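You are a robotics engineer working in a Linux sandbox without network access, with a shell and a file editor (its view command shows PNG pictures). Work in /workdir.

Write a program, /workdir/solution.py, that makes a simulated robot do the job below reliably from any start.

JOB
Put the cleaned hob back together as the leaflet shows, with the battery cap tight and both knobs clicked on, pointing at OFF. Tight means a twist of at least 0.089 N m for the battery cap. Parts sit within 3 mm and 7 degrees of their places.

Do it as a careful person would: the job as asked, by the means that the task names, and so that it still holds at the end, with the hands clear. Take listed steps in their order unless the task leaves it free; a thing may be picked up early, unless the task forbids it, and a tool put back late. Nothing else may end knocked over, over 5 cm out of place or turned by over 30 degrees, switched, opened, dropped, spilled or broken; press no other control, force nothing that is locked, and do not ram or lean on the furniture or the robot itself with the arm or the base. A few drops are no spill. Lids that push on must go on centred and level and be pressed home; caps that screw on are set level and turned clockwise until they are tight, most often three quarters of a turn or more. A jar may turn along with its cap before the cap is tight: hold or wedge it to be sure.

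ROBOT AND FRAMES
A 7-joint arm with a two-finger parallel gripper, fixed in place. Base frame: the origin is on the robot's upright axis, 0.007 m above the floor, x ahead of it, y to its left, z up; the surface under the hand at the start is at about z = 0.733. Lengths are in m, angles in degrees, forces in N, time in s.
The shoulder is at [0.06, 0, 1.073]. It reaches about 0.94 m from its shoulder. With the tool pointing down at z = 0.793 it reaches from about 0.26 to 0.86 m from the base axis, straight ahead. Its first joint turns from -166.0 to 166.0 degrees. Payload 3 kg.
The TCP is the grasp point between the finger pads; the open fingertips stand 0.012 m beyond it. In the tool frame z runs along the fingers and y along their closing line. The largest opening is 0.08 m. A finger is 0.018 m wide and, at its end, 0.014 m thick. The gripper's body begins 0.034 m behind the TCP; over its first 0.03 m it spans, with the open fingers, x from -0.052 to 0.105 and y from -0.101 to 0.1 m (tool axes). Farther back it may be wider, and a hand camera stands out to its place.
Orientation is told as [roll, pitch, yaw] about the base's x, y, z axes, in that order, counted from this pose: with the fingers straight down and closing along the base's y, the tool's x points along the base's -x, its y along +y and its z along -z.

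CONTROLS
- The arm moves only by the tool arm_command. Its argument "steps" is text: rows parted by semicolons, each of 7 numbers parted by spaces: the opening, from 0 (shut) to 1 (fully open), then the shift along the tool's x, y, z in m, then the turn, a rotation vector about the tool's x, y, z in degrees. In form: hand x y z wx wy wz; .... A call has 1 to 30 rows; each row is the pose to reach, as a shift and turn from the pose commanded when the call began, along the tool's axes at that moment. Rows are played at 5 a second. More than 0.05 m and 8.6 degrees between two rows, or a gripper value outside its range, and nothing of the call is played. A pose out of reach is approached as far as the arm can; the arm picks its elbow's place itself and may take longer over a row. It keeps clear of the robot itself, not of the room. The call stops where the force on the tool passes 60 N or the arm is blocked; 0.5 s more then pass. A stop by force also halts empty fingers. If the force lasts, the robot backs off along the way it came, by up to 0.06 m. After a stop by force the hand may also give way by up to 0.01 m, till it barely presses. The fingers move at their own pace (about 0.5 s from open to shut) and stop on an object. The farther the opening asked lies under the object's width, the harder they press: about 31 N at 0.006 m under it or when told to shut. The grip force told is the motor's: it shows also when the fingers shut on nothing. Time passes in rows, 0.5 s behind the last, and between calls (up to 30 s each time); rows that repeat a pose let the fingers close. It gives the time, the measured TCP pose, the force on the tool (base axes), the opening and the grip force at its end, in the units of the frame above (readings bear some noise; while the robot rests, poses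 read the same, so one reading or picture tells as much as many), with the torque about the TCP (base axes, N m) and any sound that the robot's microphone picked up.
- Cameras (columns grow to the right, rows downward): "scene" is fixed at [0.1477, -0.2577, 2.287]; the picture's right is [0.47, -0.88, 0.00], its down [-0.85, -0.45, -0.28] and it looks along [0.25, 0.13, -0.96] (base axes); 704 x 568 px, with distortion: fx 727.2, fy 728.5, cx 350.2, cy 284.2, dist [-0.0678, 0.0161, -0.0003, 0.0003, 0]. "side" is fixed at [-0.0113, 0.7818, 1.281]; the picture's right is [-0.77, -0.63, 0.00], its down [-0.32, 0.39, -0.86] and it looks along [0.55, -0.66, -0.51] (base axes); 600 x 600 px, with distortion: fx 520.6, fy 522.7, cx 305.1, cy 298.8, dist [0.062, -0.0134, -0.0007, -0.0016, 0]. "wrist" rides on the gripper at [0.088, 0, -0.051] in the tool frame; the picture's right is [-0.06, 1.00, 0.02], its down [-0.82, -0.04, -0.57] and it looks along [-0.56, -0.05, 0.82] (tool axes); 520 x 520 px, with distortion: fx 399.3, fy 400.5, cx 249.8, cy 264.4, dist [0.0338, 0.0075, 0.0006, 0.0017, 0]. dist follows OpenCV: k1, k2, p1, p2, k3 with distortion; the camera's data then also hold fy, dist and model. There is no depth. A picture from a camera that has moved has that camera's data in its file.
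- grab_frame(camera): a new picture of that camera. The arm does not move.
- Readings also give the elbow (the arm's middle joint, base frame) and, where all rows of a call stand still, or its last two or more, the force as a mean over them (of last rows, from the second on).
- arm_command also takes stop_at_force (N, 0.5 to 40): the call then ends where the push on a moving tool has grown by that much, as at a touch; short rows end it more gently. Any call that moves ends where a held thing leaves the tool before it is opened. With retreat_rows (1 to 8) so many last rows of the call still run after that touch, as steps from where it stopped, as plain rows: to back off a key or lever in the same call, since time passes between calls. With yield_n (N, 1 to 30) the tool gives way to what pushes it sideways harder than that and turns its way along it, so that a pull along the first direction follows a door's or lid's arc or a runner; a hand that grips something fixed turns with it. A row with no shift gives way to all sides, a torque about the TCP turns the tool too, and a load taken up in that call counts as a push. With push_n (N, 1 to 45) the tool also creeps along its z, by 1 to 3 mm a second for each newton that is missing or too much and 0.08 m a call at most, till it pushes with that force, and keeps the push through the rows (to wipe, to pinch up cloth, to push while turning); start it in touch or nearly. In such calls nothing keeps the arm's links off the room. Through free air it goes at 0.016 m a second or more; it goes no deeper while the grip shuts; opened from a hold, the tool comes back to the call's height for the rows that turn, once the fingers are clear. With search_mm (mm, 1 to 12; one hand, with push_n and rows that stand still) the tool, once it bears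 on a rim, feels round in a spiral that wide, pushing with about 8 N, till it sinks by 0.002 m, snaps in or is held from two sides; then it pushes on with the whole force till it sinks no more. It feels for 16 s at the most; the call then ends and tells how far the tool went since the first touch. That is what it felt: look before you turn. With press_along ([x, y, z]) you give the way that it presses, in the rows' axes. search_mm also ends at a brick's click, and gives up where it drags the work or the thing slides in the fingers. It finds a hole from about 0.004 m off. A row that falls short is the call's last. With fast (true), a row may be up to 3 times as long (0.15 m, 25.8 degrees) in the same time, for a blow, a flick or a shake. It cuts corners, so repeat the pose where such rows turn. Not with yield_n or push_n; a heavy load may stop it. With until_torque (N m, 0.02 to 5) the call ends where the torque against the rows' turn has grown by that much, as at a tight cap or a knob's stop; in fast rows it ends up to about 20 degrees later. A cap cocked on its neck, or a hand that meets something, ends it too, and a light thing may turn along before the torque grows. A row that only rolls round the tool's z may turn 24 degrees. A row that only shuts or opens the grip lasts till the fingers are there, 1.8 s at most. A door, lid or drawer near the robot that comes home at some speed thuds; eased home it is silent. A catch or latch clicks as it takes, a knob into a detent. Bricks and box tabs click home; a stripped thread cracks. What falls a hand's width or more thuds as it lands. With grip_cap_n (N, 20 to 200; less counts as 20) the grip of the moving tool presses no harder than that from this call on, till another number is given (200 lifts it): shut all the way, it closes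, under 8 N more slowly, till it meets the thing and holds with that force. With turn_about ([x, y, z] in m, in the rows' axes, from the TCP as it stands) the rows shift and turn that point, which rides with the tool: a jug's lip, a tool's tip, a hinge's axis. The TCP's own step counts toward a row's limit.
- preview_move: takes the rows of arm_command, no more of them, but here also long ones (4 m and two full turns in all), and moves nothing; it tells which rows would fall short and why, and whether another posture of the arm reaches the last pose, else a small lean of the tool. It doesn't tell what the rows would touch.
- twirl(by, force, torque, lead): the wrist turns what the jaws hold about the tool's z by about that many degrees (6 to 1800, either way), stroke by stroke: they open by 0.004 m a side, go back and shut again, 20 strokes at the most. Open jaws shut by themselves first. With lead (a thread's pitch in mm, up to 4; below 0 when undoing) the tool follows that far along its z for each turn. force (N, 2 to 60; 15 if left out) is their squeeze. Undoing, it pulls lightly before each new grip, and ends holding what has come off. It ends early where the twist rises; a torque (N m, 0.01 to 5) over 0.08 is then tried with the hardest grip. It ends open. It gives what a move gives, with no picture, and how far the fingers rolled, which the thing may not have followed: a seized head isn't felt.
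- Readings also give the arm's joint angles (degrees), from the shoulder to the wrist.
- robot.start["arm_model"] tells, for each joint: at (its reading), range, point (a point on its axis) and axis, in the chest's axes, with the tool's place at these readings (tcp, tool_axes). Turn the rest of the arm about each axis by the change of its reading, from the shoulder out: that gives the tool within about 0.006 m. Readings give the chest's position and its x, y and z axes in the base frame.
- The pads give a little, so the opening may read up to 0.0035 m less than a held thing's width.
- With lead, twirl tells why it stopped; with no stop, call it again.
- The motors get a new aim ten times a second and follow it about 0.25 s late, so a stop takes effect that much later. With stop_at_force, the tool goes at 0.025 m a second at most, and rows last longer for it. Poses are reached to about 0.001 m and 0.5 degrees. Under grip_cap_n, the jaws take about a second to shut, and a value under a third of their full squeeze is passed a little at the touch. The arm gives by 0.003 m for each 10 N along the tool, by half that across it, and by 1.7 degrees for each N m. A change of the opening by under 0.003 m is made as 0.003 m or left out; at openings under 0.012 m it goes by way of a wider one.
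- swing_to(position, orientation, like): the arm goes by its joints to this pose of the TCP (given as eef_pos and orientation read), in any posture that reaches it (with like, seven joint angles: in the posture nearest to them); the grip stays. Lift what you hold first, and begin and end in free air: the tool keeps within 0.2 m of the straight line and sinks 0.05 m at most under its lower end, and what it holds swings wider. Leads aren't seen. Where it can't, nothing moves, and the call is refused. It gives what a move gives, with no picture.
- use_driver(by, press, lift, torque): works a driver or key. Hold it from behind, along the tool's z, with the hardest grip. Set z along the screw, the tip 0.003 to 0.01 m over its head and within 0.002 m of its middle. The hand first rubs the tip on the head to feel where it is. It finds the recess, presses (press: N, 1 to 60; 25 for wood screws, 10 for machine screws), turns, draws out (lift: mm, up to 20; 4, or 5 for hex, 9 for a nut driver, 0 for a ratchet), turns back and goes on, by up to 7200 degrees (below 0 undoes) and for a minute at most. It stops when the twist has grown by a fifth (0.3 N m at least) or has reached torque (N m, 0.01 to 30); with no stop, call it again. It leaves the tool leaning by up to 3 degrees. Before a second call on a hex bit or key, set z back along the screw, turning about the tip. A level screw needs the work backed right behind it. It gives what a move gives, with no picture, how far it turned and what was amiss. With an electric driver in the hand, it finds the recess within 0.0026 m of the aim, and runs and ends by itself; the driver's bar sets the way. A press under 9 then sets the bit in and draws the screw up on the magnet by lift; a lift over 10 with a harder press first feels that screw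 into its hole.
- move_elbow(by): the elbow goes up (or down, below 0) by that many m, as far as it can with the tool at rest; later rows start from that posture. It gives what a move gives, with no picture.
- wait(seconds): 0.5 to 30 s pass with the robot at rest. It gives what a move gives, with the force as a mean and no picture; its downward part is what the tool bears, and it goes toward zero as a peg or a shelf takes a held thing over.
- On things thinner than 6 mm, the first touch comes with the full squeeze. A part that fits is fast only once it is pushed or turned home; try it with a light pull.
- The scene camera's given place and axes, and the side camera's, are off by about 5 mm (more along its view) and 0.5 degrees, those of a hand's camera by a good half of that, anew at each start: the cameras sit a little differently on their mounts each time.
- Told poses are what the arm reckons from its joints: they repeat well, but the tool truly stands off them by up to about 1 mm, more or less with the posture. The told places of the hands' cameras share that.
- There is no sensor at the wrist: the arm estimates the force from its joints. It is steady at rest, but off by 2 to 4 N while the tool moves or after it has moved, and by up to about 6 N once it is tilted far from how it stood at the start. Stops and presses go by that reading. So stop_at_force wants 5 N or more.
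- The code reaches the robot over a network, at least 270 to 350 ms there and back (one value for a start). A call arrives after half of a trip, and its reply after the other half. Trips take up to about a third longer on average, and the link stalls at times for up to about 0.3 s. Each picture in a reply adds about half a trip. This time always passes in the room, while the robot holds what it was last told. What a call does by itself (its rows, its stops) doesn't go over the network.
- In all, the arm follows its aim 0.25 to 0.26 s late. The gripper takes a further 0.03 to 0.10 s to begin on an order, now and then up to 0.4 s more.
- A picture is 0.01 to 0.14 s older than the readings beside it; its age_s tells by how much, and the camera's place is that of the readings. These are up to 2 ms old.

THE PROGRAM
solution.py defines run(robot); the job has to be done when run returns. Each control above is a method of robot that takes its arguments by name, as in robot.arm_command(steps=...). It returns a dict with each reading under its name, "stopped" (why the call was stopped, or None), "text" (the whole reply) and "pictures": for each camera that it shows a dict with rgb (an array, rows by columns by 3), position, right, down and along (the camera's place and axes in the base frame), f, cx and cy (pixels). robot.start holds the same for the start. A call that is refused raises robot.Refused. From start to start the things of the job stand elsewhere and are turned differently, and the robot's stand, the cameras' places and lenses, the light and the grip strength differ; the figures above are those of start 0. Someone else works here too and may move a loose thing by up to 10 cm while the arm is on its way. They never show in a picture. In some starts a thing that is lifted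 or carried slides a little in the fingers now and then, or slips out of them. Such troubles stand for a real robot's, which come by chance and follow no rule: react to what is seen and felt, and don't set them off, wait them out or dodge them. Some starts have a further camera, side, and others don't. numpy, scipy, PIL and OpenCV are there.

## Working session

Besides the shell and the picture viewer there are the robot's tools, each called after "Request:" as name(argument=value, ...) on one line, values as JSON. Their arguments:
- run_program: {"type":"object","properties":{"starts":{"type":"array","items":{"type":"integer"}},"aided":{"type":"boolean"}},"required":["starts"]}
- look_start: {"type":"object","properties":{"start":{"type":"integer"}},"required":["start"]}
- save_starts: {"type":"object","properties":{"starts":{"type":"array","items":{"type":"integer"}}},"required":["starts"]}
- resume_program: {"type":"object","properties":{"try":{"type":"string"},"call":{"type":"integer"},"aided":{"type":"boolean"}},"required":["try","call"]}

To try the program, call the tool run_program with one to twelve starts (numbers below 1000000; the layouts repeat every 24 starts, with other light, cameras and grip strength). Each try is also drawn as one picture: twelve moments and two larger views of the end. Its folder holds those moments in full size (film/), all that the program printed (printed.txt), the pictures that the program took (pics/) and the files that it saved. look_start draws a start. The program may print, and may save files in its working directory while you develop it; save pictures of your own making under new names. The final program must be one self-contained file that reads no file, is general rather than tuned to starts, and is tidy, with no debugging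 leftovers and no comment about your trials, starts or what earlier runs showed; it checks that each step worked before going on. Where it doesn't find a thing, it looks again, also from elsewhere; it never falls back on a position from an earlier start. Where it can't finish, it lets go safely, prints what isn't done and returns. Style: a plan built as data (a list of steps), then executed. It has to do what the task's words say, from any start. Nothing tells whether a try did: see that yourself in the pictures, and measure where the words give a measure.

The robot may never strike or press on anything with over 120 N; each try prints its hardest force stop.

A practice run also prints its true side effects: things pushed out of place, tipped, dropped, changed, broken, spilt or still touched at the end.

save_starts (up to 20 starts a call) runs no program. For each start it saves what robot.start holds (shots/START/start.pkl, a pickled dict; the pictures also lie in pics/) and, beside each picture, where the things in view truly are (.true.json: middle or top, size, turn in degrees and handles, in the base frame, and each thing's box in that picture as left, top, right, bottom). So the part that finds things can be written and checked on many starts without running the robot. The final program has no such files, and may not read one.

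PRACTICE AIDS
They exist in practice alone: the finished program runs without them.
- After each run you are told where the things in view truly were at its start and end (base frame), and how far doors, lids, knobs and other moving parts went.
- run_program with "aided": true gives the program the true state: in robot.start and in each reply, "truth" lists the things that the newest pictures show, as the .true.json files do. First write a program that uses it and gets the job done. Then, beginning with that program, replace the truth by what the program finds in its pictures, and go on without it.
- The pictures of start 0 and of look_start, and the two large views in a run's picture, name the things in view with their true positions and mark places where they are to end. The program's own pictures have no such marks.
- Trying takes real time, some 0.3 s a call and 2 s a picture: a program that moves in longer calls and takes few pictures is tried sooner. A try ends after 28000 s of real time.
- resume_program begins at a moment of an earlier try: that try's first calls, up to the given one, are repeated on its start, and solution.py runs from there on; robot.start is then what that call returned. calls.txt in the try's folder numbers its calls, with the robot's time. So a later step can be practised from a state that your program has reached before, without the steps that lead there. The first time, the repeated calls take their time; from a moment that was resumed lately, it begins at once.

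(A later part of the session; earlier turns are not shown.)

```bash
cd /workdir && cat src/job.py | head -520
```

```text
# ---------------------------------------------------------------- handling the parts

PITCHES = sorted(range(50, -31, -5), key=abs)
FALLEN = 50
HOVER = 0.09
TOUCH = 7
NUDGES = [(0, 0), (0, 0), (1.2, 0), (-1.2, 0), (0, 1.2), (0, -1.2), (2.2, 0), (-2.2, 0)]
TIGHT = 0.2
STROKE, TWIST_HOLD = 80, Hold(30, 5, spare=3.5)
HARDEST_PUSH = 48
PADS = Pose((0, 0, 0.008))

Way = collections.namedtuple("Way", "cost hold onset grasp place", defaults=[None] * 4)
NO_WAY = Way(1000)


class Grip:
    """A part in the fingers; held is its pose in the tool frame."""

    def __init__(self, part, hold, tool, scale):
        self.part, self.kind, self.hold, self.scale = part, part.kind, hold, scale
        self.entry = self.kind.entry * scale + 0.003
        self.held = tool.inverse() @ part.pose
        self.upright = self.held.R[:, 2]
        self.held = self.swivelled(turn("x", self.kind.droop * np.sign(self.held.p[1])))

    def swivelled(self, by):
        return PADS @ Pose(R=by) @ PADS.inverse() @ self.held

    def holding(self, opening):
        return opening > 0.0008 and abs(opening - self.hold.width * self.scale) < 0.0045

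    def hull(self):
        return self.held(self.kind.hull * self.scale)

    def follow(self, view):
        """Corrects held by a view; a slide or a tilt is believed only where it fits clearly better."""
        kind = self.kind
        if kind.droop:
            guesses = [(0, [4, 1, 4, 4, 6], 45)]
        else:
            guesses = [(0, [0.5, 0.7, 0.5], 0), (0.1, [4, 0.7, 4], 45), (0.2, [4, 0.7, 4, 0, 8], 45)]
        fits = [(doubt, best_fit([view], kind.layers, self.held, self.scale, *how)) for doubt, *how in guesses]
        _, found = max(fits, key=lambda pair: pair[1].support - pair[0])
        if found.support > 0.45:
            self.held = found.pose

    def tool_for(self, place):
        """The tool pose that has the part rest at a place, where its sag is taken up."""
        sag = Rotation.align_vectors(self.upright, self.held.R[:, 2])[0].as_matrix()
        return place @ (self.swivelled(sag) if self.kind.droop else self.held).inverse()


class Fitter:
    """Carries out the steps of the plan."""

    def __init__(self, robot, kinds):
        self.arm = Arm(robot)
        self.scene = Scene(self.arm, kinds)
        self.grip = None
        self.stacks = collections.defaultdict(list)

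    def go(self, *goals, **options):
        if not self.arm.move(*goals, **options):
            raise Setback(f"the arm stopped: {self.arm.reading['stopped'] or 'out of reach'}")

    def choose(self, part, holds, places, best=NO_WAY):
        """The easiest way to take a part to one of the places: (extra cost, pose in the hob's frame)."""
        scene, kind, room = self.scene, part.kind, self.scene.room(part)
        for pitch, hold in itertools.product(PITCHES, holds):
            base = hold.cost + 0.6 * abs(pitch) + 100 * (abs(pitch) < hold.pitch)
            if base >= best.cost or not hold.fits(scene.scale) or pitch < -10 - part.pose.tilt:
                continue
            taking, leaving = (skin(fingers(hold.gap(scene.scale, spare)), 0.003) for spare in (hold.spare, 3))
            arrivals = {}
            for yaw in hold.yaws:
                onset, grasp = hold.onset(scene.scale, yaw, pitch), hold.tool(scene.scale, yaw, pitch)
                tool = part.pose @ onset
                cost = base + room.cost(tool, taking) + part.doubt(tool)
                for (extra, place), turned in itertools.product(places, range(0, 360, kind.period or 15)):
                    if cost + extra < best.cost:
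                        key, turned_place = (place, (yaw + turned) % 360), place @ level((0, 0, 0), turned)
                        if key not in arrivals:
                            arrival = scene.hob @ turned_place @ grasp
                            arrivals[key] = room.cost(arrival, leaving) + part.doubt(arrival)
                        if cost + extra + arrivals[key] < best.cost:
                            best = Way(cost + extra + arrivals[key], hold, onset, grasp, turned_place)
        return best

    def astride(self, room, hold, pose, yaw, pitch):
        """The tool pose that pinches a fallen part, as deep as the ground allows, and its cost."""
        tips = skin(fingers(hold.gap(self.scene.scale)), 0.003)
        lowest_tip = Pose((-0.009 * np.clip(pitch / 40, -1, 1), 0, 0.012))
        tool = Pose(pose(hold.tips * self.scene.scale * UP) - 0.01 * UP, facing(yaw, pitch)) @ lowest_tip.inverse()
        tool = tool.shifted(np.clip(room.overlap(tool(tips), 0) + 0.001, 0, 0.008) * UP)
        return tool, room.cost(tool, tips) + hold.cost

    def choose_righting(self, part, room):
        """The easiest way to stand a fallen part up, or else to lay it where that can be done next.

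        It ends at the plate's edge, which the camera can dip past.
        """
        scene, kind, tilt, best = self.scene, part.kind, part.pose.tilt, NO_WAY
        sides, ends = Hold(2 * kind.radius, kind.waist, 6), Hold(kind.height, kind.height / 2, cost=20)
        pinches = [(sides, by, (*kind.leans, tilt)) for by in range(0, 360, 20 if tilt > 170 else 180)]
        pinches += [(ends, by, (tilt,)) for by in (90, 270) if abs(tilt - 90) < 10]
        for pitch, (hold, by, leans) in itertools.product((50, 40, 30, 15, 0, -15), pinches):
            yaw = heading(part.pose.R[:, 2]) + by
            tool, cost = self.astride(room, hold, part.pose, yaw, pitch)
            if cost >= best.cost or not hold.fits(scene.scale):
                continue
            tips, grasp = skin(fingers(hold.gap(scene.scale, 3)), 0.003), part.pose.inverse() @ tool
            toward_top = yaw if tilt > 170 else yaw - by
            for (rank, lean), spare, turned in itertools.product(enumerate(leans), SPARE_PLACES, range(0, 360, 15)):
                axes = turn("zyz", [-toward_top, lean - tilt, turned]) @ part.pose.R
                place = Pose(np.array(spare) * scene.scale, axes) @ Pose(-kind.middle * scene.scale)
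                dip, lying = 180 - (place @ grasp).tilt, lean >= min(tilt, 90)
                total = cost + part.doubt(tool) + 10 * rank + 0.6 * dip + 80 * lying + 120 * (lean == tilt)
                if total >= best.cost or dip > 61 or lean > tilt + 5:
                    continue
                lowest = min(place(kind.edges * scene.scale)[:, 2].min(), (place @ grasp)(tips)[:, 2].min() - 0.0005)
                place = place.shifted(-lowest * UP)
                arrival = scene.hob @ place @ grasp
                total += room.cost(arrival, tips) + part.doubt(arrival)
                if lying:
                    total += self.astride(room, sides, scene.hob @ place, scene.hob.yaw + turned, 50)[1]
                if total < best.cost:
                    best = Way(total, hold, grasp, grasp, place)
        return best

    def pinch(self, part, way):
        """Looks closely at a part, lowers the fingers around it and shuts them."""
        arm, scene, kind, hold, onset = self.arm, self.scene, part.kind, way.hold, way.onset
        if way is NO_WAY:
            scene.lose(part, part.pose.p)
            raise Setback(f"the hand can't get at the {kind.name}")
        askew = np.array([0, 0, 1.5, 2, 2, 0]) * (part.pose.tilt > 0.1)
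        tool, views = part.pose @ onset, []
        part.misses.append(tool)
        tips = tool(np.vstack(fingers(FULL_GAP)))[:, 2].min()
        clear = (part.pose(kind.hull * scene.scale)[:, 2].max() - tips + 0.008) * UP

        def look_closely(spread, search=0):
            views.append(scene.look())
            if not scene.measure(part, views, spread + askew, search):
                scene.lose(part, part.pose.p)
                raise Setback(f"the {kind.name} is no longer where it was")
            return part.pose @ onset

        if not scene.approach(tool.shifted(HOVER * UP)):
            raise Setback(f"the hand didn't get over the {kind.name}")
        if apart(tool.p, look_closely([5, 5, 0, 0, 0, 4], search=20).p) > 0.006:
            raise Setback(f"the {kind.name} has shifted")
        scene.check_neighbours(part, views[0])
        arm.grip(hold.gap(scene.scale))
        self.go((part.pose @ onset).shifted(clear + 0.012 * UP), step=0.01, stop_at_force=TOUCH + 2)
        tool = look_closely([2, 2, 0.7, 0, 0, 3])
        self.go(tool.shifted(clear), step=0.005)
        arm.move(tool, step=0.002, stop_at_force=TOUCH)
        if arm.pose.p[2] - tool.p[2] > 0.0015:
            raise Setback(f"the fingers met something beside the {kind.name}")
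        grip = Grip(part, hold, arm.pose @ onset.inverse() @ way.grasp, scene.scale)
        if not grip.holding(arm.grip(0)):
            arm.grip(hold.gap(scene.scale))
            raise Setback(f"the fingers missed the {kind.name}")
        return grip

    def let_go(self, hold):
        arm, self.grip = self.arm, None
        arm.grip(max(hold.gap(self.scene.scale, 3), 0.014))
        over = arm.aim.shifted(HOVER * UP)
        arm.move(arm.aim.shifted(0.025 * UP), step=0.006)
        arm.move(over)

    def check_grip(self):
        """Looks at how the part lies in the fingers; gives the view of what lies around it."""
        grip, view = self.grip, self.scene.look()
        if not grip.holding(self.arm.opening):
            raise Setback(f"the {grip.kind.name} has slipped out of the fingers")
        grip.follow(self.scene.from_tool(view))
        return view.past([(grip.kind.solids, self.arm.pose @ grip.held)])

    def bring_over(self, place):
        """Carries the part to over a place in the base frame."""
        arm, grip = self.arm, self.grip
        over = grip.tool_for(place).shifted((grip.entry + 0.035) * UP)
        self.go(*self.scene.room(grip.part).route(arm.aim, over, arm.opening, grip.hull()), step=0.03)

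    def lower(self, place):
        """Lowers the part till it touches; tells whether it got to a place in the base frame."""
        arm, grip = self.arm, self.grip
        goal = grip.tool_for(place)
        sag = (goal @ grip.held).p - place.p
        self.go(goal.shifted([-sag[0], -sag[1], grip.entry]), step=0.01)
        step, touch = (0.002, TOUCH + 4) if grip.kind.droop else (0.001, TOUCH)
        arm.move(goal, step=step, stop_at_force=touch)
        if grip.kind.snug and arm.pose.p[2] - goal.p[2] > 0.004:
            arm.play([arm.aim] * 3, push_n=8, search_mm=3)
            arm.aim = arm.pose
        return arm.pose.p[2] - goal.p[2] < 0.0028

    def carry(self, part, way):
        """Takes a part to the way's place and feels it into its seat."""
        arm, scene = self.arm, self.scene
        self.grip = self.pinch(part, way)
        part.misses.append(scene.hob @ way.place @ way.grasp)
        arm.sounds.clear()
        self.go(arm.aim.shifted(0.02 * UP), step=0.007)
        self.bring_over(scene.hob @ way.place)
        over = arm.aim
        for nudge in NUDGES:
            scene.track_hob([self.check_grip()])
            if self.lower((scene.hob @ way.place).shifted(turn("z", over.yaw) @ [*nudge, 0] / 1000)):
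                part.misses.clear()
                return self.let_go(way.hold)
            self.go(arm.aim.at_height(over.p[2]), step=0.01)
        raise Setback(f"the {part.kind.name} doesn't go into its seat")

    def put_back(self):
        """Returns the held part to where it came from; tells whether it got there."""
        if any(self.grip.hold.skew):
            return False
        with contextlib.suppress(Setback):
            self.bring_over(self.grip.part.pose)
            self.check_grip()
            return self.lower(self.grip.part.pose)

    def recover(self):
        """After a setback: sets down what is still held, and looks for it unless it is back in its place."""
        arm, grip = self.arm, self.grip
        if not grip:
            arm.grip(arm.opening + 0.008)
            arm.move(arm.aim.shifted(0.05 * UP), step=0.01)
        elif grip.holding(arm.call("wait", seconds=1)["opening"]) and self.put_back():
            self.let_go(grip.hold)
        else:
            if grip.holding(arm.opening):
                arm.move(arm.aim.at_height(self.scene.table), step=0.0025, stop_at_force=TOUCH)
            beneath = (arm.pose @ grip.held).p
            self.let_go(grip.hold)
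            self.scene.lose(grip.part, beneath)

    def inspect(self, part, place):
        """Looks at a part from two sides; tells whether it sits at a place in the hob's frame."""
        arm, scene, kind = self.arm, self.scene, part.kind
        arm.grip(FULL_GAP)
        views = [scene.look()]
        part.pose = scene.hob @ place
        turns = [twist(arm.aim) + by for by in (-75, 75) if abs(twist(arm.aim) + by - TWIST_MIDDLE) < 130]
        side = max((scene.station(part.pose.p, facing(azimuth(part.pose.p) + turned), 0.17 + kind.radius / 1000)
                    for turned in turns), key=slack)
        side = within_reach(side.at_height(max(side.p[2], scene.plate + 0.1)))
        arm.move(*scene.room().route(arm.aim, side, FULL_GAP))
        views.append(scene.look())
        scene.track_hob(views)
        part.pose = turned_to_mark(views, kind, part.pose, scene.scale) if kind is KNOB else part.pose
        if not scene.measure(part, views, [3, 3, 3, 4, 4, 4], search=20):
            scene.lose(part, part.pose.p)
            return False
        part.pose = scene.settled(part.pose) if place.p[2] == 0 and kind.radius < 40 else part.pose
        return self.sits(part, place)

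    def sits(self, part, place):
        kind, off = part.kind, (self.scene.hob @ place).inverse() @ part.pose
        seen = (kind.height - min(kind.height / 2, 10)) * self.scene.scale * UP
        shift = off(seen) - seen
        return (np.hypot(*shift[:2]) < 0.0023 and abs(shift[2]) < 0.002 and off.tilt < 4.5
                and abs(wrap(off.yaw, kind.period or 1)) < 5)

    def survey(self, step, attempt):
        self.scene.survey(shift=wrap(7 * attempt, 30))
        return True

    def nearest(self, kind, seat, attempt):
        """The loose part that is nearest to a seat; it is looked for if none is known."""
        scene = self.scene
        if not scene.loose(kind):
            scene.search_seat(kind, seat)
        if not scene.loose(kind):
            scene.search_all(kind, shift=wrap(4 + 7 * attempt, 30))
        if not scene.loose(kind):
            raise Setback(f"the {kind.name} is not in sight")
        return min(scene.loose(kind), key=lambda part: apart(part.pose.p, seat.p))

    def seat(self, step, attempt):
        """Puts a loose part on its seat, by way of a spare place on the plate if it needs a new grip."""
        scene, kind = self.scene, step.kind
        seat = Pose(np.array([*step.at, step.height]) * scene.scale)
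        part = self.nearest(kind, scene.hob @ seat, attempt)
        if part.pose.tilt > FALLEN:
            way = self.choose_righting(part, scene.room(part))
            self.carry(part, way)
            scene.lose(part, (scene.hob @ way.place).p)
            return False
        if not self.sits(part, seat):
            astray = (self.stacks[step.at][-1].seat.p - seat.p) * [1, 1, 0] if kind.nests else 0
            places = [(0, seat.shifted(0.7 * astray + kind.sink * scene.scale * UP))]
            regrip = kind.radius < 40 and (part.pose.p[2] < scene.plate - 0.02 or part.pose.tilt > 10)
            spares = [(25, level(np.array(place) * scene.scale, yaw)) for place in SPARE_PLACES
                      for yaw in range(0, kind.period or 1, 45) if regrip]
            way = self.choose(part, kind.makeshifts, spares, self.choose(part, kind.holds, places + spares))
            self.carry(part, way)
            if apart(way.place.p, seat.p) > 0.01:
                self.inspect(part, way.place)
                return False
            if not self.inspect(part, Pose(seat.p, way.place.R)):
                raise Setback(f"the {kind.name} doesn't sit right")
        found = scene.hob.inverse() @ part.pose
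        part.seat = level(found.p, found.yaw).at_height(seat.p[2])
        self.stacks[step.at].append(part)
        return True

    def seated(self, step, attempt):
        """The part that the step before has seated; it is seated anew if it has been lost since."""
        if self.stacks[step.at][-1] not in self.scene.parts and not self.seat(PLAN[PLAN.index(step) - 1], attempt):
            raise Setback(f"the {step.kind.name} is off its seat")
        return self.stacks[step.at][-1], Pose(np.array([*step.at, step.height]) * self.scene.scale)

    def stroke(self, grip, start):
        """Turns the cap clockwise and goes back with open fingers; gives the twist that the cap bore."""
        arm, axis = self.arm, grip.part.pose.p
        arm.grip(0)
        turning = [swung(start, axis, -by).shifted(-0.001 * UP) for by in np.linspace(0, STROKE, 27)]
        if not arm.play(turning, until_torque=1.5 * TIGHT):
            arm.play([swung(arm.aim, axis, -1.5)] * 2)
        if not grip.holding(arm.opening):
            raise Setback("the fingers have slid off the battery cap")
        held = arm.reading["moment"][2]
        arm.grip(grip.hold.gap(grip.scale))
        borne = held - arm.reading["moment"][2]
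        self.go(start)
        return borne

    def tighten(self, step, attempt):
        """Turns the battery cap until it has borne a firm twist twice running."""
        part, home = self.seated(step, attempt)
        part.pose = level(part.pose.p)
        grasp = TWIST_HOLD.tool(self.scene.scale, azimuth(part.pose.p) + STROKE / 2, 25)
        grip = self.pinch(part, Way(0, TWIST_HOLD, grasp, grasp))
        twists = (self.stroke(grip, part.pose @ grasp) for _ in range(24))
        tight = any(min(pair) > TIGHT for pair in itertools.pairwise(twists))
        self.let_go(grip.hold)
        if not (self.inspect(part, home) and tight):
            raise Setback("the battery cap is not tight")
        return True

    def clicked(self):
        """Whether the knob was last heard to snap on, rather than to pop off."""
        return [sound for sound in self.arm.sounds if sound in ("snap", "pop")][-1:] == ["snap"]

    def push(self, direction, done, farthest):
        """Pushes (-1) or pulls (1) a little harder call by call, giving way sideways, so the hob stays put."""
        arm = self.arm
        start, rest, push = arm.pose, arm.force, np.zeros(3)
        for _ in range(18):
            if done() or abs(push[2]) > HARDEST_PUSH or abs(arm.pose.p[2] - start.p[2]) > farthest:
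                break
            arm.play([arm.aim.shifted([push[0] / 1e4, push[1] / 1e4, 0.0015 * direction])] * 2)
            push = arm.force - rest
        arm.move(arm.pose, step=0.003)

    def press(self, step, attempt):
        """Points a knob at OFF and pushes it until it clicks. One that sits fast but askew is pulled loose first."""
        arm, scene = self.arm, self.scene
        part, home = self.seated(step, attempt)
        part.pose = level(part.pose.p, part.pose.yaw)
        grip = self.pinch(part, self.choose(part, FIN_HOLDS, [(0, home)]))
        askew = wrap(part.pose.yaw - scene.hob.yaw)
        if abs(askew) > (3 if self.clicked() else 1.5):
            aimed = Pose(arm.aim.p, turn("z", -askew) @ arm.aim.R)
            self.push(1, lambda: not self.clicked(), 0.003)
            if not self.clicked():
                arm.move(aimed.shifted(0.002 * UP), aimed, step=0.001, stop_at_force=TOUCH)
        self.push(-1, self.clicked, 0.008)
        self.let_go(grip.hold)
        if not (self.inspect(part, home) and self.clicked()):
            raise Setback("the knob has not clicked on pointing at OFF")
        return True


# ---------------------------------------------------------------- the plan

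Step = collections.namedtuple("Step", "action kind at height", defaults=(None, None, 0))

PLAN = [
    Step("survey"),
    Step("seat", WIDE_BOWL, LEFT_BURNER, 0), Step("seat", NARROW_BOWL, RIGHT_BURNER, 0),
    Step("seat", LARGE_HEAD, LEFT_BURNER, 5.5), Step("seat", SMALL_HEAD, RIGHT_BURNER, 5.5),
    Step("seat", LARGE_RING, LEFT_BURNER, 20), Step("seat", SMALL_RING, RIGHT_BURNER, 20),
    Step("seat", LARGE_CAP, LEFT_BURNER, 25), Step("seat", SMALL_CAP, RIGHT_BURNER, 25),
    Step("seat", BATTERY, BATTERY_TUBE, -30),
    Step("seat", BATTERY_CAP, BATTERY_TUBE, 4.6), Step("tighten", BATTERY_CAP, BATTERY_TUBE, 1.7),
    Step("seat", KNOB, LEFT_SPINDLE, 3.3), Step("press", KNOB, LEFT_SPINDLE, 2),
    Step("seat", KNOB, RIGHT_SPINDLE, 3.3), Step("press", KNOB, RIGHT_SPINDLE, 2),
    Step("seat", SUPPORT, LEFT_BURNER, 0), Step("seat", SUPPORT, RIGHT_BURNER, 0),
]
ATTEMPTS = 12


def carry_out(fitter, step):
    """Tries a step until it has worked; tells whether it has."""
    for attempt in range(ATTEMPTS):
        try:
            if fitter.scene.hob_lost:
                fitter.scene.locate_hob()
            if getattr(fitter, step.action)(step, attempt):
                return True
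        except Setback as setback:
            print(f"Setback: {setback}.")
            with contextlib.suppress(Setback):
                fitter.recover()
    return False


def run(robot):
    fitter = Fitter(robot, [step.kind for step in PLAN if step.action == "seat"])
    undone = list(itertools.dropwhile(lambda step: carry_out(fitter, step), PLAN))
    with contextlib.suppress(Setback):
        fitter.scene.rise()
    if undone:
        print("Not done:", ", ".join(f"{step.action} the {step.kind.name}" for step in undone if step.kind))
    else:
        print("The hob is back together.")
```

```bash
cd /workdir && cat src/head.py src/geo.py src/arm.py
```

```text
import collections
import contextlib
import copy
import dataclasses
import functools
import itertools
import re

import cv2
import numpy as np
from scipy import fft, ndimage
from scipy.optimize import least_squares
from scipy.spatial.transform import Rotation

# ---------------------------------------------------------------- geometry

DOWN = np.diag([-1.0, 1.0, -1.0])
UP = np.array([0.0, 0.0, 1.0])


def turn(axis, degrees):
    return Rotation.from_euler(axis, degrees, degrees=True).as_matrix()


def rotvec(vector):
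    return Rotation.from_rotvec(vector).as_matrix()


def unit(v):
    return v / np.maximum(np.linalg.norm(v, axis=-1, keepdims=True), 1e-12)


def squared(v):
    return np.einsum("...k,...k->...", v, v)


def wrap(degrees, period=360.0):
    return (degrees + period / 2) % period - period / 2


def heading(v):
    return float(np.degrees(np.arctan2(v[1], v[0])))


def apart(a, b):
    """Level distance between two points."""
    return float(np.hypot(a[0] - b[0], a[1] - b[1]))


class Pose:
    """A rigid placement: position p and axes R (as columns)."""

    def __init__(self, p=(0, 0, 0), R=np.eye(3)):
        self.p, self.R = np.array(p, float), np.array(R, float)

    def __matmul__(self, other):
        return Pose(self.p + self.R @ other.p, self.R @ other.R)

    def __call__(self, points):
        return np.asarray(points, float) @ self.R.T + self.p

    def inverse(self):
        return Pose(-self.R.T @ self.p, self.R.T)

    def shifted(self, by):
        return Pose(self.p + by, self.R)

    def at_height(self, z):
        return Pose([self.p[0], self.p[1], z], self.R)

    @property
    def yaw(self):
        return heading(self.R[:, 0])

    @property
    def tilt(self):
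        return float(np.degrees(np.arccos(np.clip(self.R[2, 2], -1, 1))))


def level(p, yaw=0.0):
    return Pose(p, turn("z", yaw))


def swung(pose, pivot, degrees):
    """The pose turned about the upright line through a point."""
    return level(pivot, degrees) @ pose.shifted(-pivot)


class Tube:
    """An upright cylinder, hollow if it has a bore."""

    def __init__(self, radius, z0, z1, bore=0.0, at=(0, 0)):
        self.radius, self.bore, self.z, self.at = radius, bore, (z0, z1), np.array(at, float)

    def edges(self, eye):
        for r in filter(None, (self.radius, self.bore)):
            a = np.linspace(0, 2 * np.pi, int(np.clip(4 * r, 24, 120)), endpoint=False)
            for z in self.z:
                yield (np.c_[self.at + r * np.c_[np.cos(a), np.sin(a)], np.full(len(a), z)],
                       np.c_[-np.sin(a), np.cos(a), 0 * a])
        to_eye = eye[:2] - self.at
        if np.hypot(*to_eye) > self.radius:
            for side in (-1, 1):
                a = np.arctan2(to_eye[1], to_eye[0]) + side * np.arccos(self.radius / np.hypot(*to_eye))
                foot = self.at + self.radius * np.array([np.cos(a), np.sin(a)])
                yield line([*foot, self.z[0]], [*foot, self.z[1]])

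    def hides(self, eye, rays, far):
        t = np.sort((np.array(self.z) - eye[2]) / (rays[:, 2:] + 1e-12), axis=1).clip(0, far)
        start, flat = eye[:2] - self.at, rays[:, :2]
        nearest = np.clip(-(flat @ start) / ((flat ** 2).sum(1) + 1e-12), t[:, 0], t[:, 1])
        off = [np.linalg.norm(start + flat * s[:, None], axis=1) for s in (nearest, t[:, 0], t[:, 1])]
        return (t[:, 0] < t[:, 1]) & (off[0] < self.radius) & (np.maximum(off[1], off[2]) > self.bore)


class Block:
    """A box along the axes, between two opposite corners."""

    def __init__(self, a, b):
        self.corners = np.sort(np.array([a, b], float), axis=0)
        self.z = self.corners[:, 2]

    def edges(self, eye):
        for axis, i, j in itertools.product(range(3), (0, 1), (0, 1)):
            ends = self.corners.copy()
            ends[:, axis - 1], ends[:, axis - 2] = self.corners[i, axis - 1], self.corners[j, axis - 2]
            yield line(*ends)

    def hides(self, eye, rays, far):
        t = (self.corners[:, None] - eye) / (rays + 1e-12)
        return t.min(0).max(1).clip(0, far) < t.max(0).min(1).clip(0, far)


def box(xs, ys, zs):
    return np.array(list(itertools.product(xs, ys, zs)), float)


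def skin(boxes, step):
    """Points all over the faces of boxes that are given by their corners."""
    found = []
    for corners in boxes:
        low, high = corners.min(0), corners.max(0)
        points = box(*(np.linspace(a, b, int((b - a) / step) + 2) for a, b in zip(low, high)))
        found.append(points[((points == low) | (points == high)).any(1)])
    return np.vstack(found)


def circle(radius, z, n=24):
    a = np.linspace(0, 2 * np.pi, n, endpoint=False)
    return np.c_[radius * np.cos(a), radius * np.sin(a), np.full(n, z)]


def circles(radius, *heights):
    return np.vstack([circle(radius, z) for z in heights])


def line(a, b):
    """Points along a straight edge, with their tangents."""
    a, b = np.array(a, float), np.array(b, float)
    length = np.linalg.norm(b - a)
    n = int(min(length / 1.5, 40))
    s = np.linspace(0, 1, n + 2)[1:-1, None]
    return a + s * (b - a), np.tile(unit(b - a), (n, 1))


def hidden(solids, eye, points, far=1e3):
    """Which lines of sight meet a solid, up to far times the points' distance."""
    result = np.zeros(len(points), bool)
    for solid in solids:
        result |= solid.hides(eye, points - eye, far)
    return result


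def outline(solids, eye):
    """Points on the solids' silhouette, with the directions that lead out of it."""
    points, tangents = map(np.vstack, zip(*(edge for solid in solids for edge in solid.edges(eye))))
    across = unit(np.cross(points - eye, tangents))
    ahead, behind = (hidden(solids, eye, points + s * across) for s in (0.06, -0.06))
    keep = ahead != behind
    return points[keep], np.where(ahead[:, None], -across, across)[keep]


# ---------------------------------------------------------------- pictures

class View:
    """A picture with its camera; mount corrects the camera's told place."""

    def __init__(self, picture, mount=Pose()):
        self.smooth = cv2.GaussianBlur(np.asarray(picture["rgb"], np.float32), (0, 0), 0.7)
        u, _, vt = np.linalg.svd(np.array([picture[k] for k in ("right", "down", "along")], float).T)
        self.told = Pose(picture["position"], u @ vt)
        self.pose = self.told @ mount
        self.focal = np.array([picture["f"], picture.get("fy", picture["f"])])
        self.middle = np.array([picture["cx"], picture["cy"]])
        self.dist = np.array(picture.get("dist", np.zeros(5)), float)
        self.free = np.pad(np.ones(np.subtract(self.smooth.shape[:2], 6), np.uint8), 3)
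        self.screens = []

    def distort(self, xy):
        k1, k2, p1, p2, k3 = self.dist
        x, y = xy[..., 0], xy[..., 1]
        r2 = np.minimum(x * x + y * y, 2.0)
        radial = 1 + r2 * (k1 + r2 * (k2 + r2 * k3))
        return np.stack([x * radial + 2 * p1 * x * y + p2 * (r2 + 2 * x * x),
                         y * radial + p1 * (r2 + 2 * y * y) + 2 * p2 * x * y], -1)

    def project(self, points, pose=None):
        local = (pose or self.pose).inverse()(points)
        xy = np.where(local[..., 2:] > 1e-3, local[..., :2] / np.maximum(local[..., 2:], 1e-3), 9.0)
        return self.distort(xy.clip(-9, 9)) * self.focal + self.middle

    def on_level(self, pixels, z):
        """Where the pixels' lines of sight meet the height z."""
        seen = (np.asarray(pixels, float) - self.middle) / self.focal
        xy = seen
        for _ in range(6):
            xy = xy + seen - self.distort(xy)
        rays = np.concatenate([xy, np.ones_like(xy[..., :1])], -1) @ self.pose.R.T
        return self.pose.p + rays * (z - self.pose.p[2]) / np.minimum(rays[..., 2:], -1e-3)

    def colours(self, pixels):
        pixels = np.asarray(pixels, np.float32)
        grid = pixels if pixels.ndim == 3 else pixels[None]
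        found = cv2.remap(self.smooth, grid, None, cv2.INTER_LINEAR, borderMode=cv2.BORDER_REPLICATE)
        return found.reshape(*pixels.shape[:-1], 3)

    def shows(self, pixels):
        """Which pixels lie in the picture and clear of the robot."""
        rows, columns = self.free.shape
        u, v = np.rint(pixels[..., 0]).astype(int), np.rint(pixels[..., 1]).astype(int)
        return self.free[v.clip(0, rows - 1), u.clip(0, columns - 1)] > 0

    def behind(self, *bodies):
        """This view without what the convex bodies, given by their corners, cover."""
        view = copy.copy(self)
        view.free = self.free.copy()
        for corners in bodies:
            points = (corners[:, None] + np.linspace(0, 1, 9)[:, None, None, None] * (corners - corners[:, None]))
            local = self.pose.inverse()(points.reshape(-1, 3))
            local = local[np.abs(local[:, :2]).max(1) < 5 * local[:, 2]]
            if len(local):
                hull = cv2.convexHull(np.rint(self.project(local, Pose())).astype(np.int32))
                cv2.polylines(cv2.fillConvexPoly(view.free, hull, 0), [hull], True, 0, 9)
        return view

    def past(self, screens):
        """This view with things, as (solids, pose), that hide what lies beyond them."""
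        view = copy.copy(self)
        view.screens = self.screens + screens
        return view

    def find_edges(self, pixels, normals, reach):
        """The offset along each normal of the clearest edge nearby, and its contrast."""
        s = np.arange(-reach - 1.5, reach + 1.6, 0.5)
        along = normals[:, ::-1] * [1, -1]
        profile = sum(self.colours((pixels + k * along)[:, None] + s[:, None] * normals[:, None])
                      for k in (-1, 0, 1)) / 3
        slope = np.linalg.norm(profile[:, 4:] - profile[:, :-4], axis=2)
        s = s[2:-2]
        peak = (slope[:, 1:-1] >= slope[:, 2:]) & (slope[:, 1:-1] >= slope[:, :-2])
        merit = peak * slope[:, 1:-1] * (1 - 0.5 * (s[1:-1] / reach) ** 2)
        best, each = merit.argmax(1), np.arange(len(pixels))
        a, b, c = (slope[each, best + k] for k in range(3))
        return s[best + 1] + np.clip(0.25 * (a - c) / (a - 2 * b + c - 1e-6), -0.5, 0.5), b * peak[each, best]
# ---------------------------------------------------------------- the arm

SHOULDER = np.array([0.06, 0.0, 1.073])
UPPER_ARM, FOREARM, FOREARM_KINK = 0.3266, 0.3928, 12.1
FOLDED, STRETCHED = 0.208, UPPER_ARM + FOREARM
FULL_GAP = 0.08
TWIST_MIDDLE, TWIST_RANGE = 45.0, 152.0
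HAND = [box(*spans) / 1000 for spans in (
    ((-20, 20), (-102, 102), (-100, -34)), ((-52, -28), (-17, 17), (-83, -45)), ((75, 114), (-20, 20), (-78, -42)),
    ((30, 85), (-20, 20), (-95, -65)), ((-62, 44), (-62, 44), (-160, -100)))]


def azimuth(p):
    return heading(np.asarray(p) - SHOULDER)


def around(angle, radius, z):
    return np.r_[SHOULDER[:2] + turn("z", angle)[:2, 0] * radius, z]


def facing(yaw, pitch=0.0, roll=0.0):
    """Tool axes; a pitch above 0 raises the camera's side of the hand."""
    return turn("z", yaw) @ turn("x", roll) @ turn("y", pitch) @ DOWN


def unfold(tool):
    """A tool pose as position, lean and yaw, with the yaw on the wrist's own branch."""
    axis = np.cross(-UP, tool.R[:, 2])
    lean = unit(axis) * np.arctan2(np.linalg.norm(axis), -tool.R[2, 2])
    middle = azimuth(tool.p) + TWIST_MIDDLE
    yaw = middle + wrap(Pose(R=rotvec(-lean) @ tool.R @ DOWN).yaw - middle)
    return np.r_[tool.p, np.degrees(lean[:2]), yaw]


def fold(numbers):
    return Pose(numbers[:3], rotvec(np.radians([*numbers[3:5], 0])) @ facing(numbers[5]))


def twist(tool):
    return unfold(tool)[5] - azimuth(tool.p)


def wrist(tool):
    """Where the forearm ends."""
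    z = tool.R[:, 2]
    to_flange = tool.p - 0.207 * z - SHOULDER
    return SHOULDER + to_flange - 0.088 * unit(to_flange - z * (to_flange @ z))


def slack(tool):
    """How much farther the arm could stretch or fold at this tool pose."""
    x, y, z = wrist(tool) - SHOULDER
    return min(STRETCHED - np.linalg.norm([x, y, z]), np.linalg.norm([x, y, max(z, 0)]) - FOLDED)


def within_reach(tool):
    """The tool pose, moved toward the robot or away from it as far as the arm needs."""
    outward = turn("z", azimuth(tool.p))[:, 0]
    return min((tool.shifted(k / 100 * outward) for k in sorted(range(-15, 21), key=abs)), key=lambda t: slack(t) < 0.015)


def cramped(tool):
    """Whether the arm, with its elbow on top, has to fold up or wring its wrist to lean the tool like this."""
    x, _, z = tool.R.T
    if z[2] < -0.95:
        return False
    to_wrist = wrist(tool) - SHOULDER
    span = np.linalg.norm(to_wrist)
    bend = np.arccos(min((span ** 2 + FOREARM ** 2 - UPPER_ARM ** 2) / (2 * span * FOREARM), 1))
    dip = np.degrees(bend - np.arcsin(to_wrist[2] / span)) + FOREARM_KINK
    forearm, _, over_forearm = turn("yz", [dip, heading(to_wrist)]).T
    link = unit(forearm - z * (forearm @ z))
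    last_joint = twist(tool) + wrap(heading([-x @ link, np.cross(link, x) @ z]) - twist(tool))
    return span < 0.225 or z @ over_forearm > -0.2 or abs(last_joint - TWIST_MIDDLE) > TWIST_RANGE


def fingers(gap):
    """The fingers as boxes in the tool frame."""
    pieces = ((0.009, 0.0135, -0.007, 0.012), (0.01, 0.021, -0.014, -0.007), (0.011, 0.027, -0.036, -0.014))
    return [box((-half, half), (side * gap / 2, side * (gap / 2 + thick)), z)
            for half, thick, *z in pieces for side in (-1, 1)]


class Setback(Exception):
    """Something didn't go as it should."""


class Arm:
    """Moves the tool through poses given in the base frame."""

    def __init__(self, robot):
        self.robot, self.reading, self.gap = robot, robot.start, FULL_GAP
        self.aim = self.pose
        self.sounds = []

    @property
    def pose(self):
        return Pose(self.reading["eef_pos"], turn("xyz", self.reading["orientation"]) @ DOWN)

    @property
    def force(self):
        return np.array(self.reading["contact_force"])

    @property
    def opening(self):
        return self.reading["opening"]

    def told(self, words):
        return words in self.reading["text"]

    def call(self, control, **arguments):
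        try:
            self.reading = {**self.reading, **getattr(self.robot, control)(**arguments)}
        except self.robot.Refused as refusal:
            raise Setback(f"{control} was refused: {refusal}") from refusal
        self.sounds += re.findall(r"\w+", " ".join(re.findall("heard:(.*)", self.reading["text"])))
        return self.reading

    def play(self, poses, **options):
        """One call through the poses; tells whether it ran to its end."""
        rows = []
        for pose in poses:
            change = self.aim.inverse() @ pose
            row = (self.gap / FULL_GAP, *change.p, *Rotation.from_matrix(change.R).as_rotvec(degrees=True))
            rows.append(" ".join(f"{value:.5f}" for value in row))
        if self.call("arm_command", steps=";".join(rows), **options)["stopped"] or self.told("out of reach"):
            self.aim = self.pose
            return False
        self.aim = poses[-1]
        miss = self.aim.inverse() @ self.pose
        if np.linalg.norm(miss.p) < 0.004 and self.force[2] < 3 and np.linalg.norm(self.force) < 7:
            # The commanded pose is never told, so its estimate is drawn toward the readings.
            self.aim = self.aim @ Pose(0.6 * miss.p, rotvec(0.3 * Rotation.from_matrix(miss.R).as_rotvec()))
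        return True

    def move(self, *goals, step=0.04, **options):
        """Goes through the goals in straight lines; tells whether it arrived."""
        poses, here = [], unfold(self.aim)
        for goal in map(unfold, goals):
            way = goal - here
            n = int(max(np.linalg.norm(way[:3]) / step, (np.hypot(*way[3:5]) + abs(way[5])) / 7.5)) + 1
            poses += [fold(here + way * k / n) for k in range(1, n + 1)]
            here = goal
        return all(self.play(poses[k:k + 22], **options) for k in range(0, len(poses), 22))

    def grip(self, gap):
        """Sets the fingers and waits till they are there or hold something; gives their opening."""
        self.gap = float(np.clip(gap, 0, FULL_GAP))
        for _ in range(3):
            self.play([self.aim] * 2)
            if self.opening > self.gap - 0.002 and (self.opening < self.gap + 0.002 or self.reading["grasp_force"] > 10):
                break
        return self.opening

    def swing(self, goal):
        """Goes by the joints, through free air, into the posture with the elbow on top."""
        back = azimuth(self.aim.p) - azimuth(goal.p)
        for short in np.linspace(back, 0, int(abs(back) / 60) + 2)[1:]:
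            tool = swung(goal, SHOULDER, short)
            self.call("swing_to", position=tool.p.tolist(),
                      orientation=Rotation.from_matrix(tool.R @ DOWN).as_euler("xyz", degrees=True).tolist(),
                      like=[azimuth(wrist(tool)), 10, 0, 110, 0, 50, float(-twist(tool))])
            self.aim = self.pose
```

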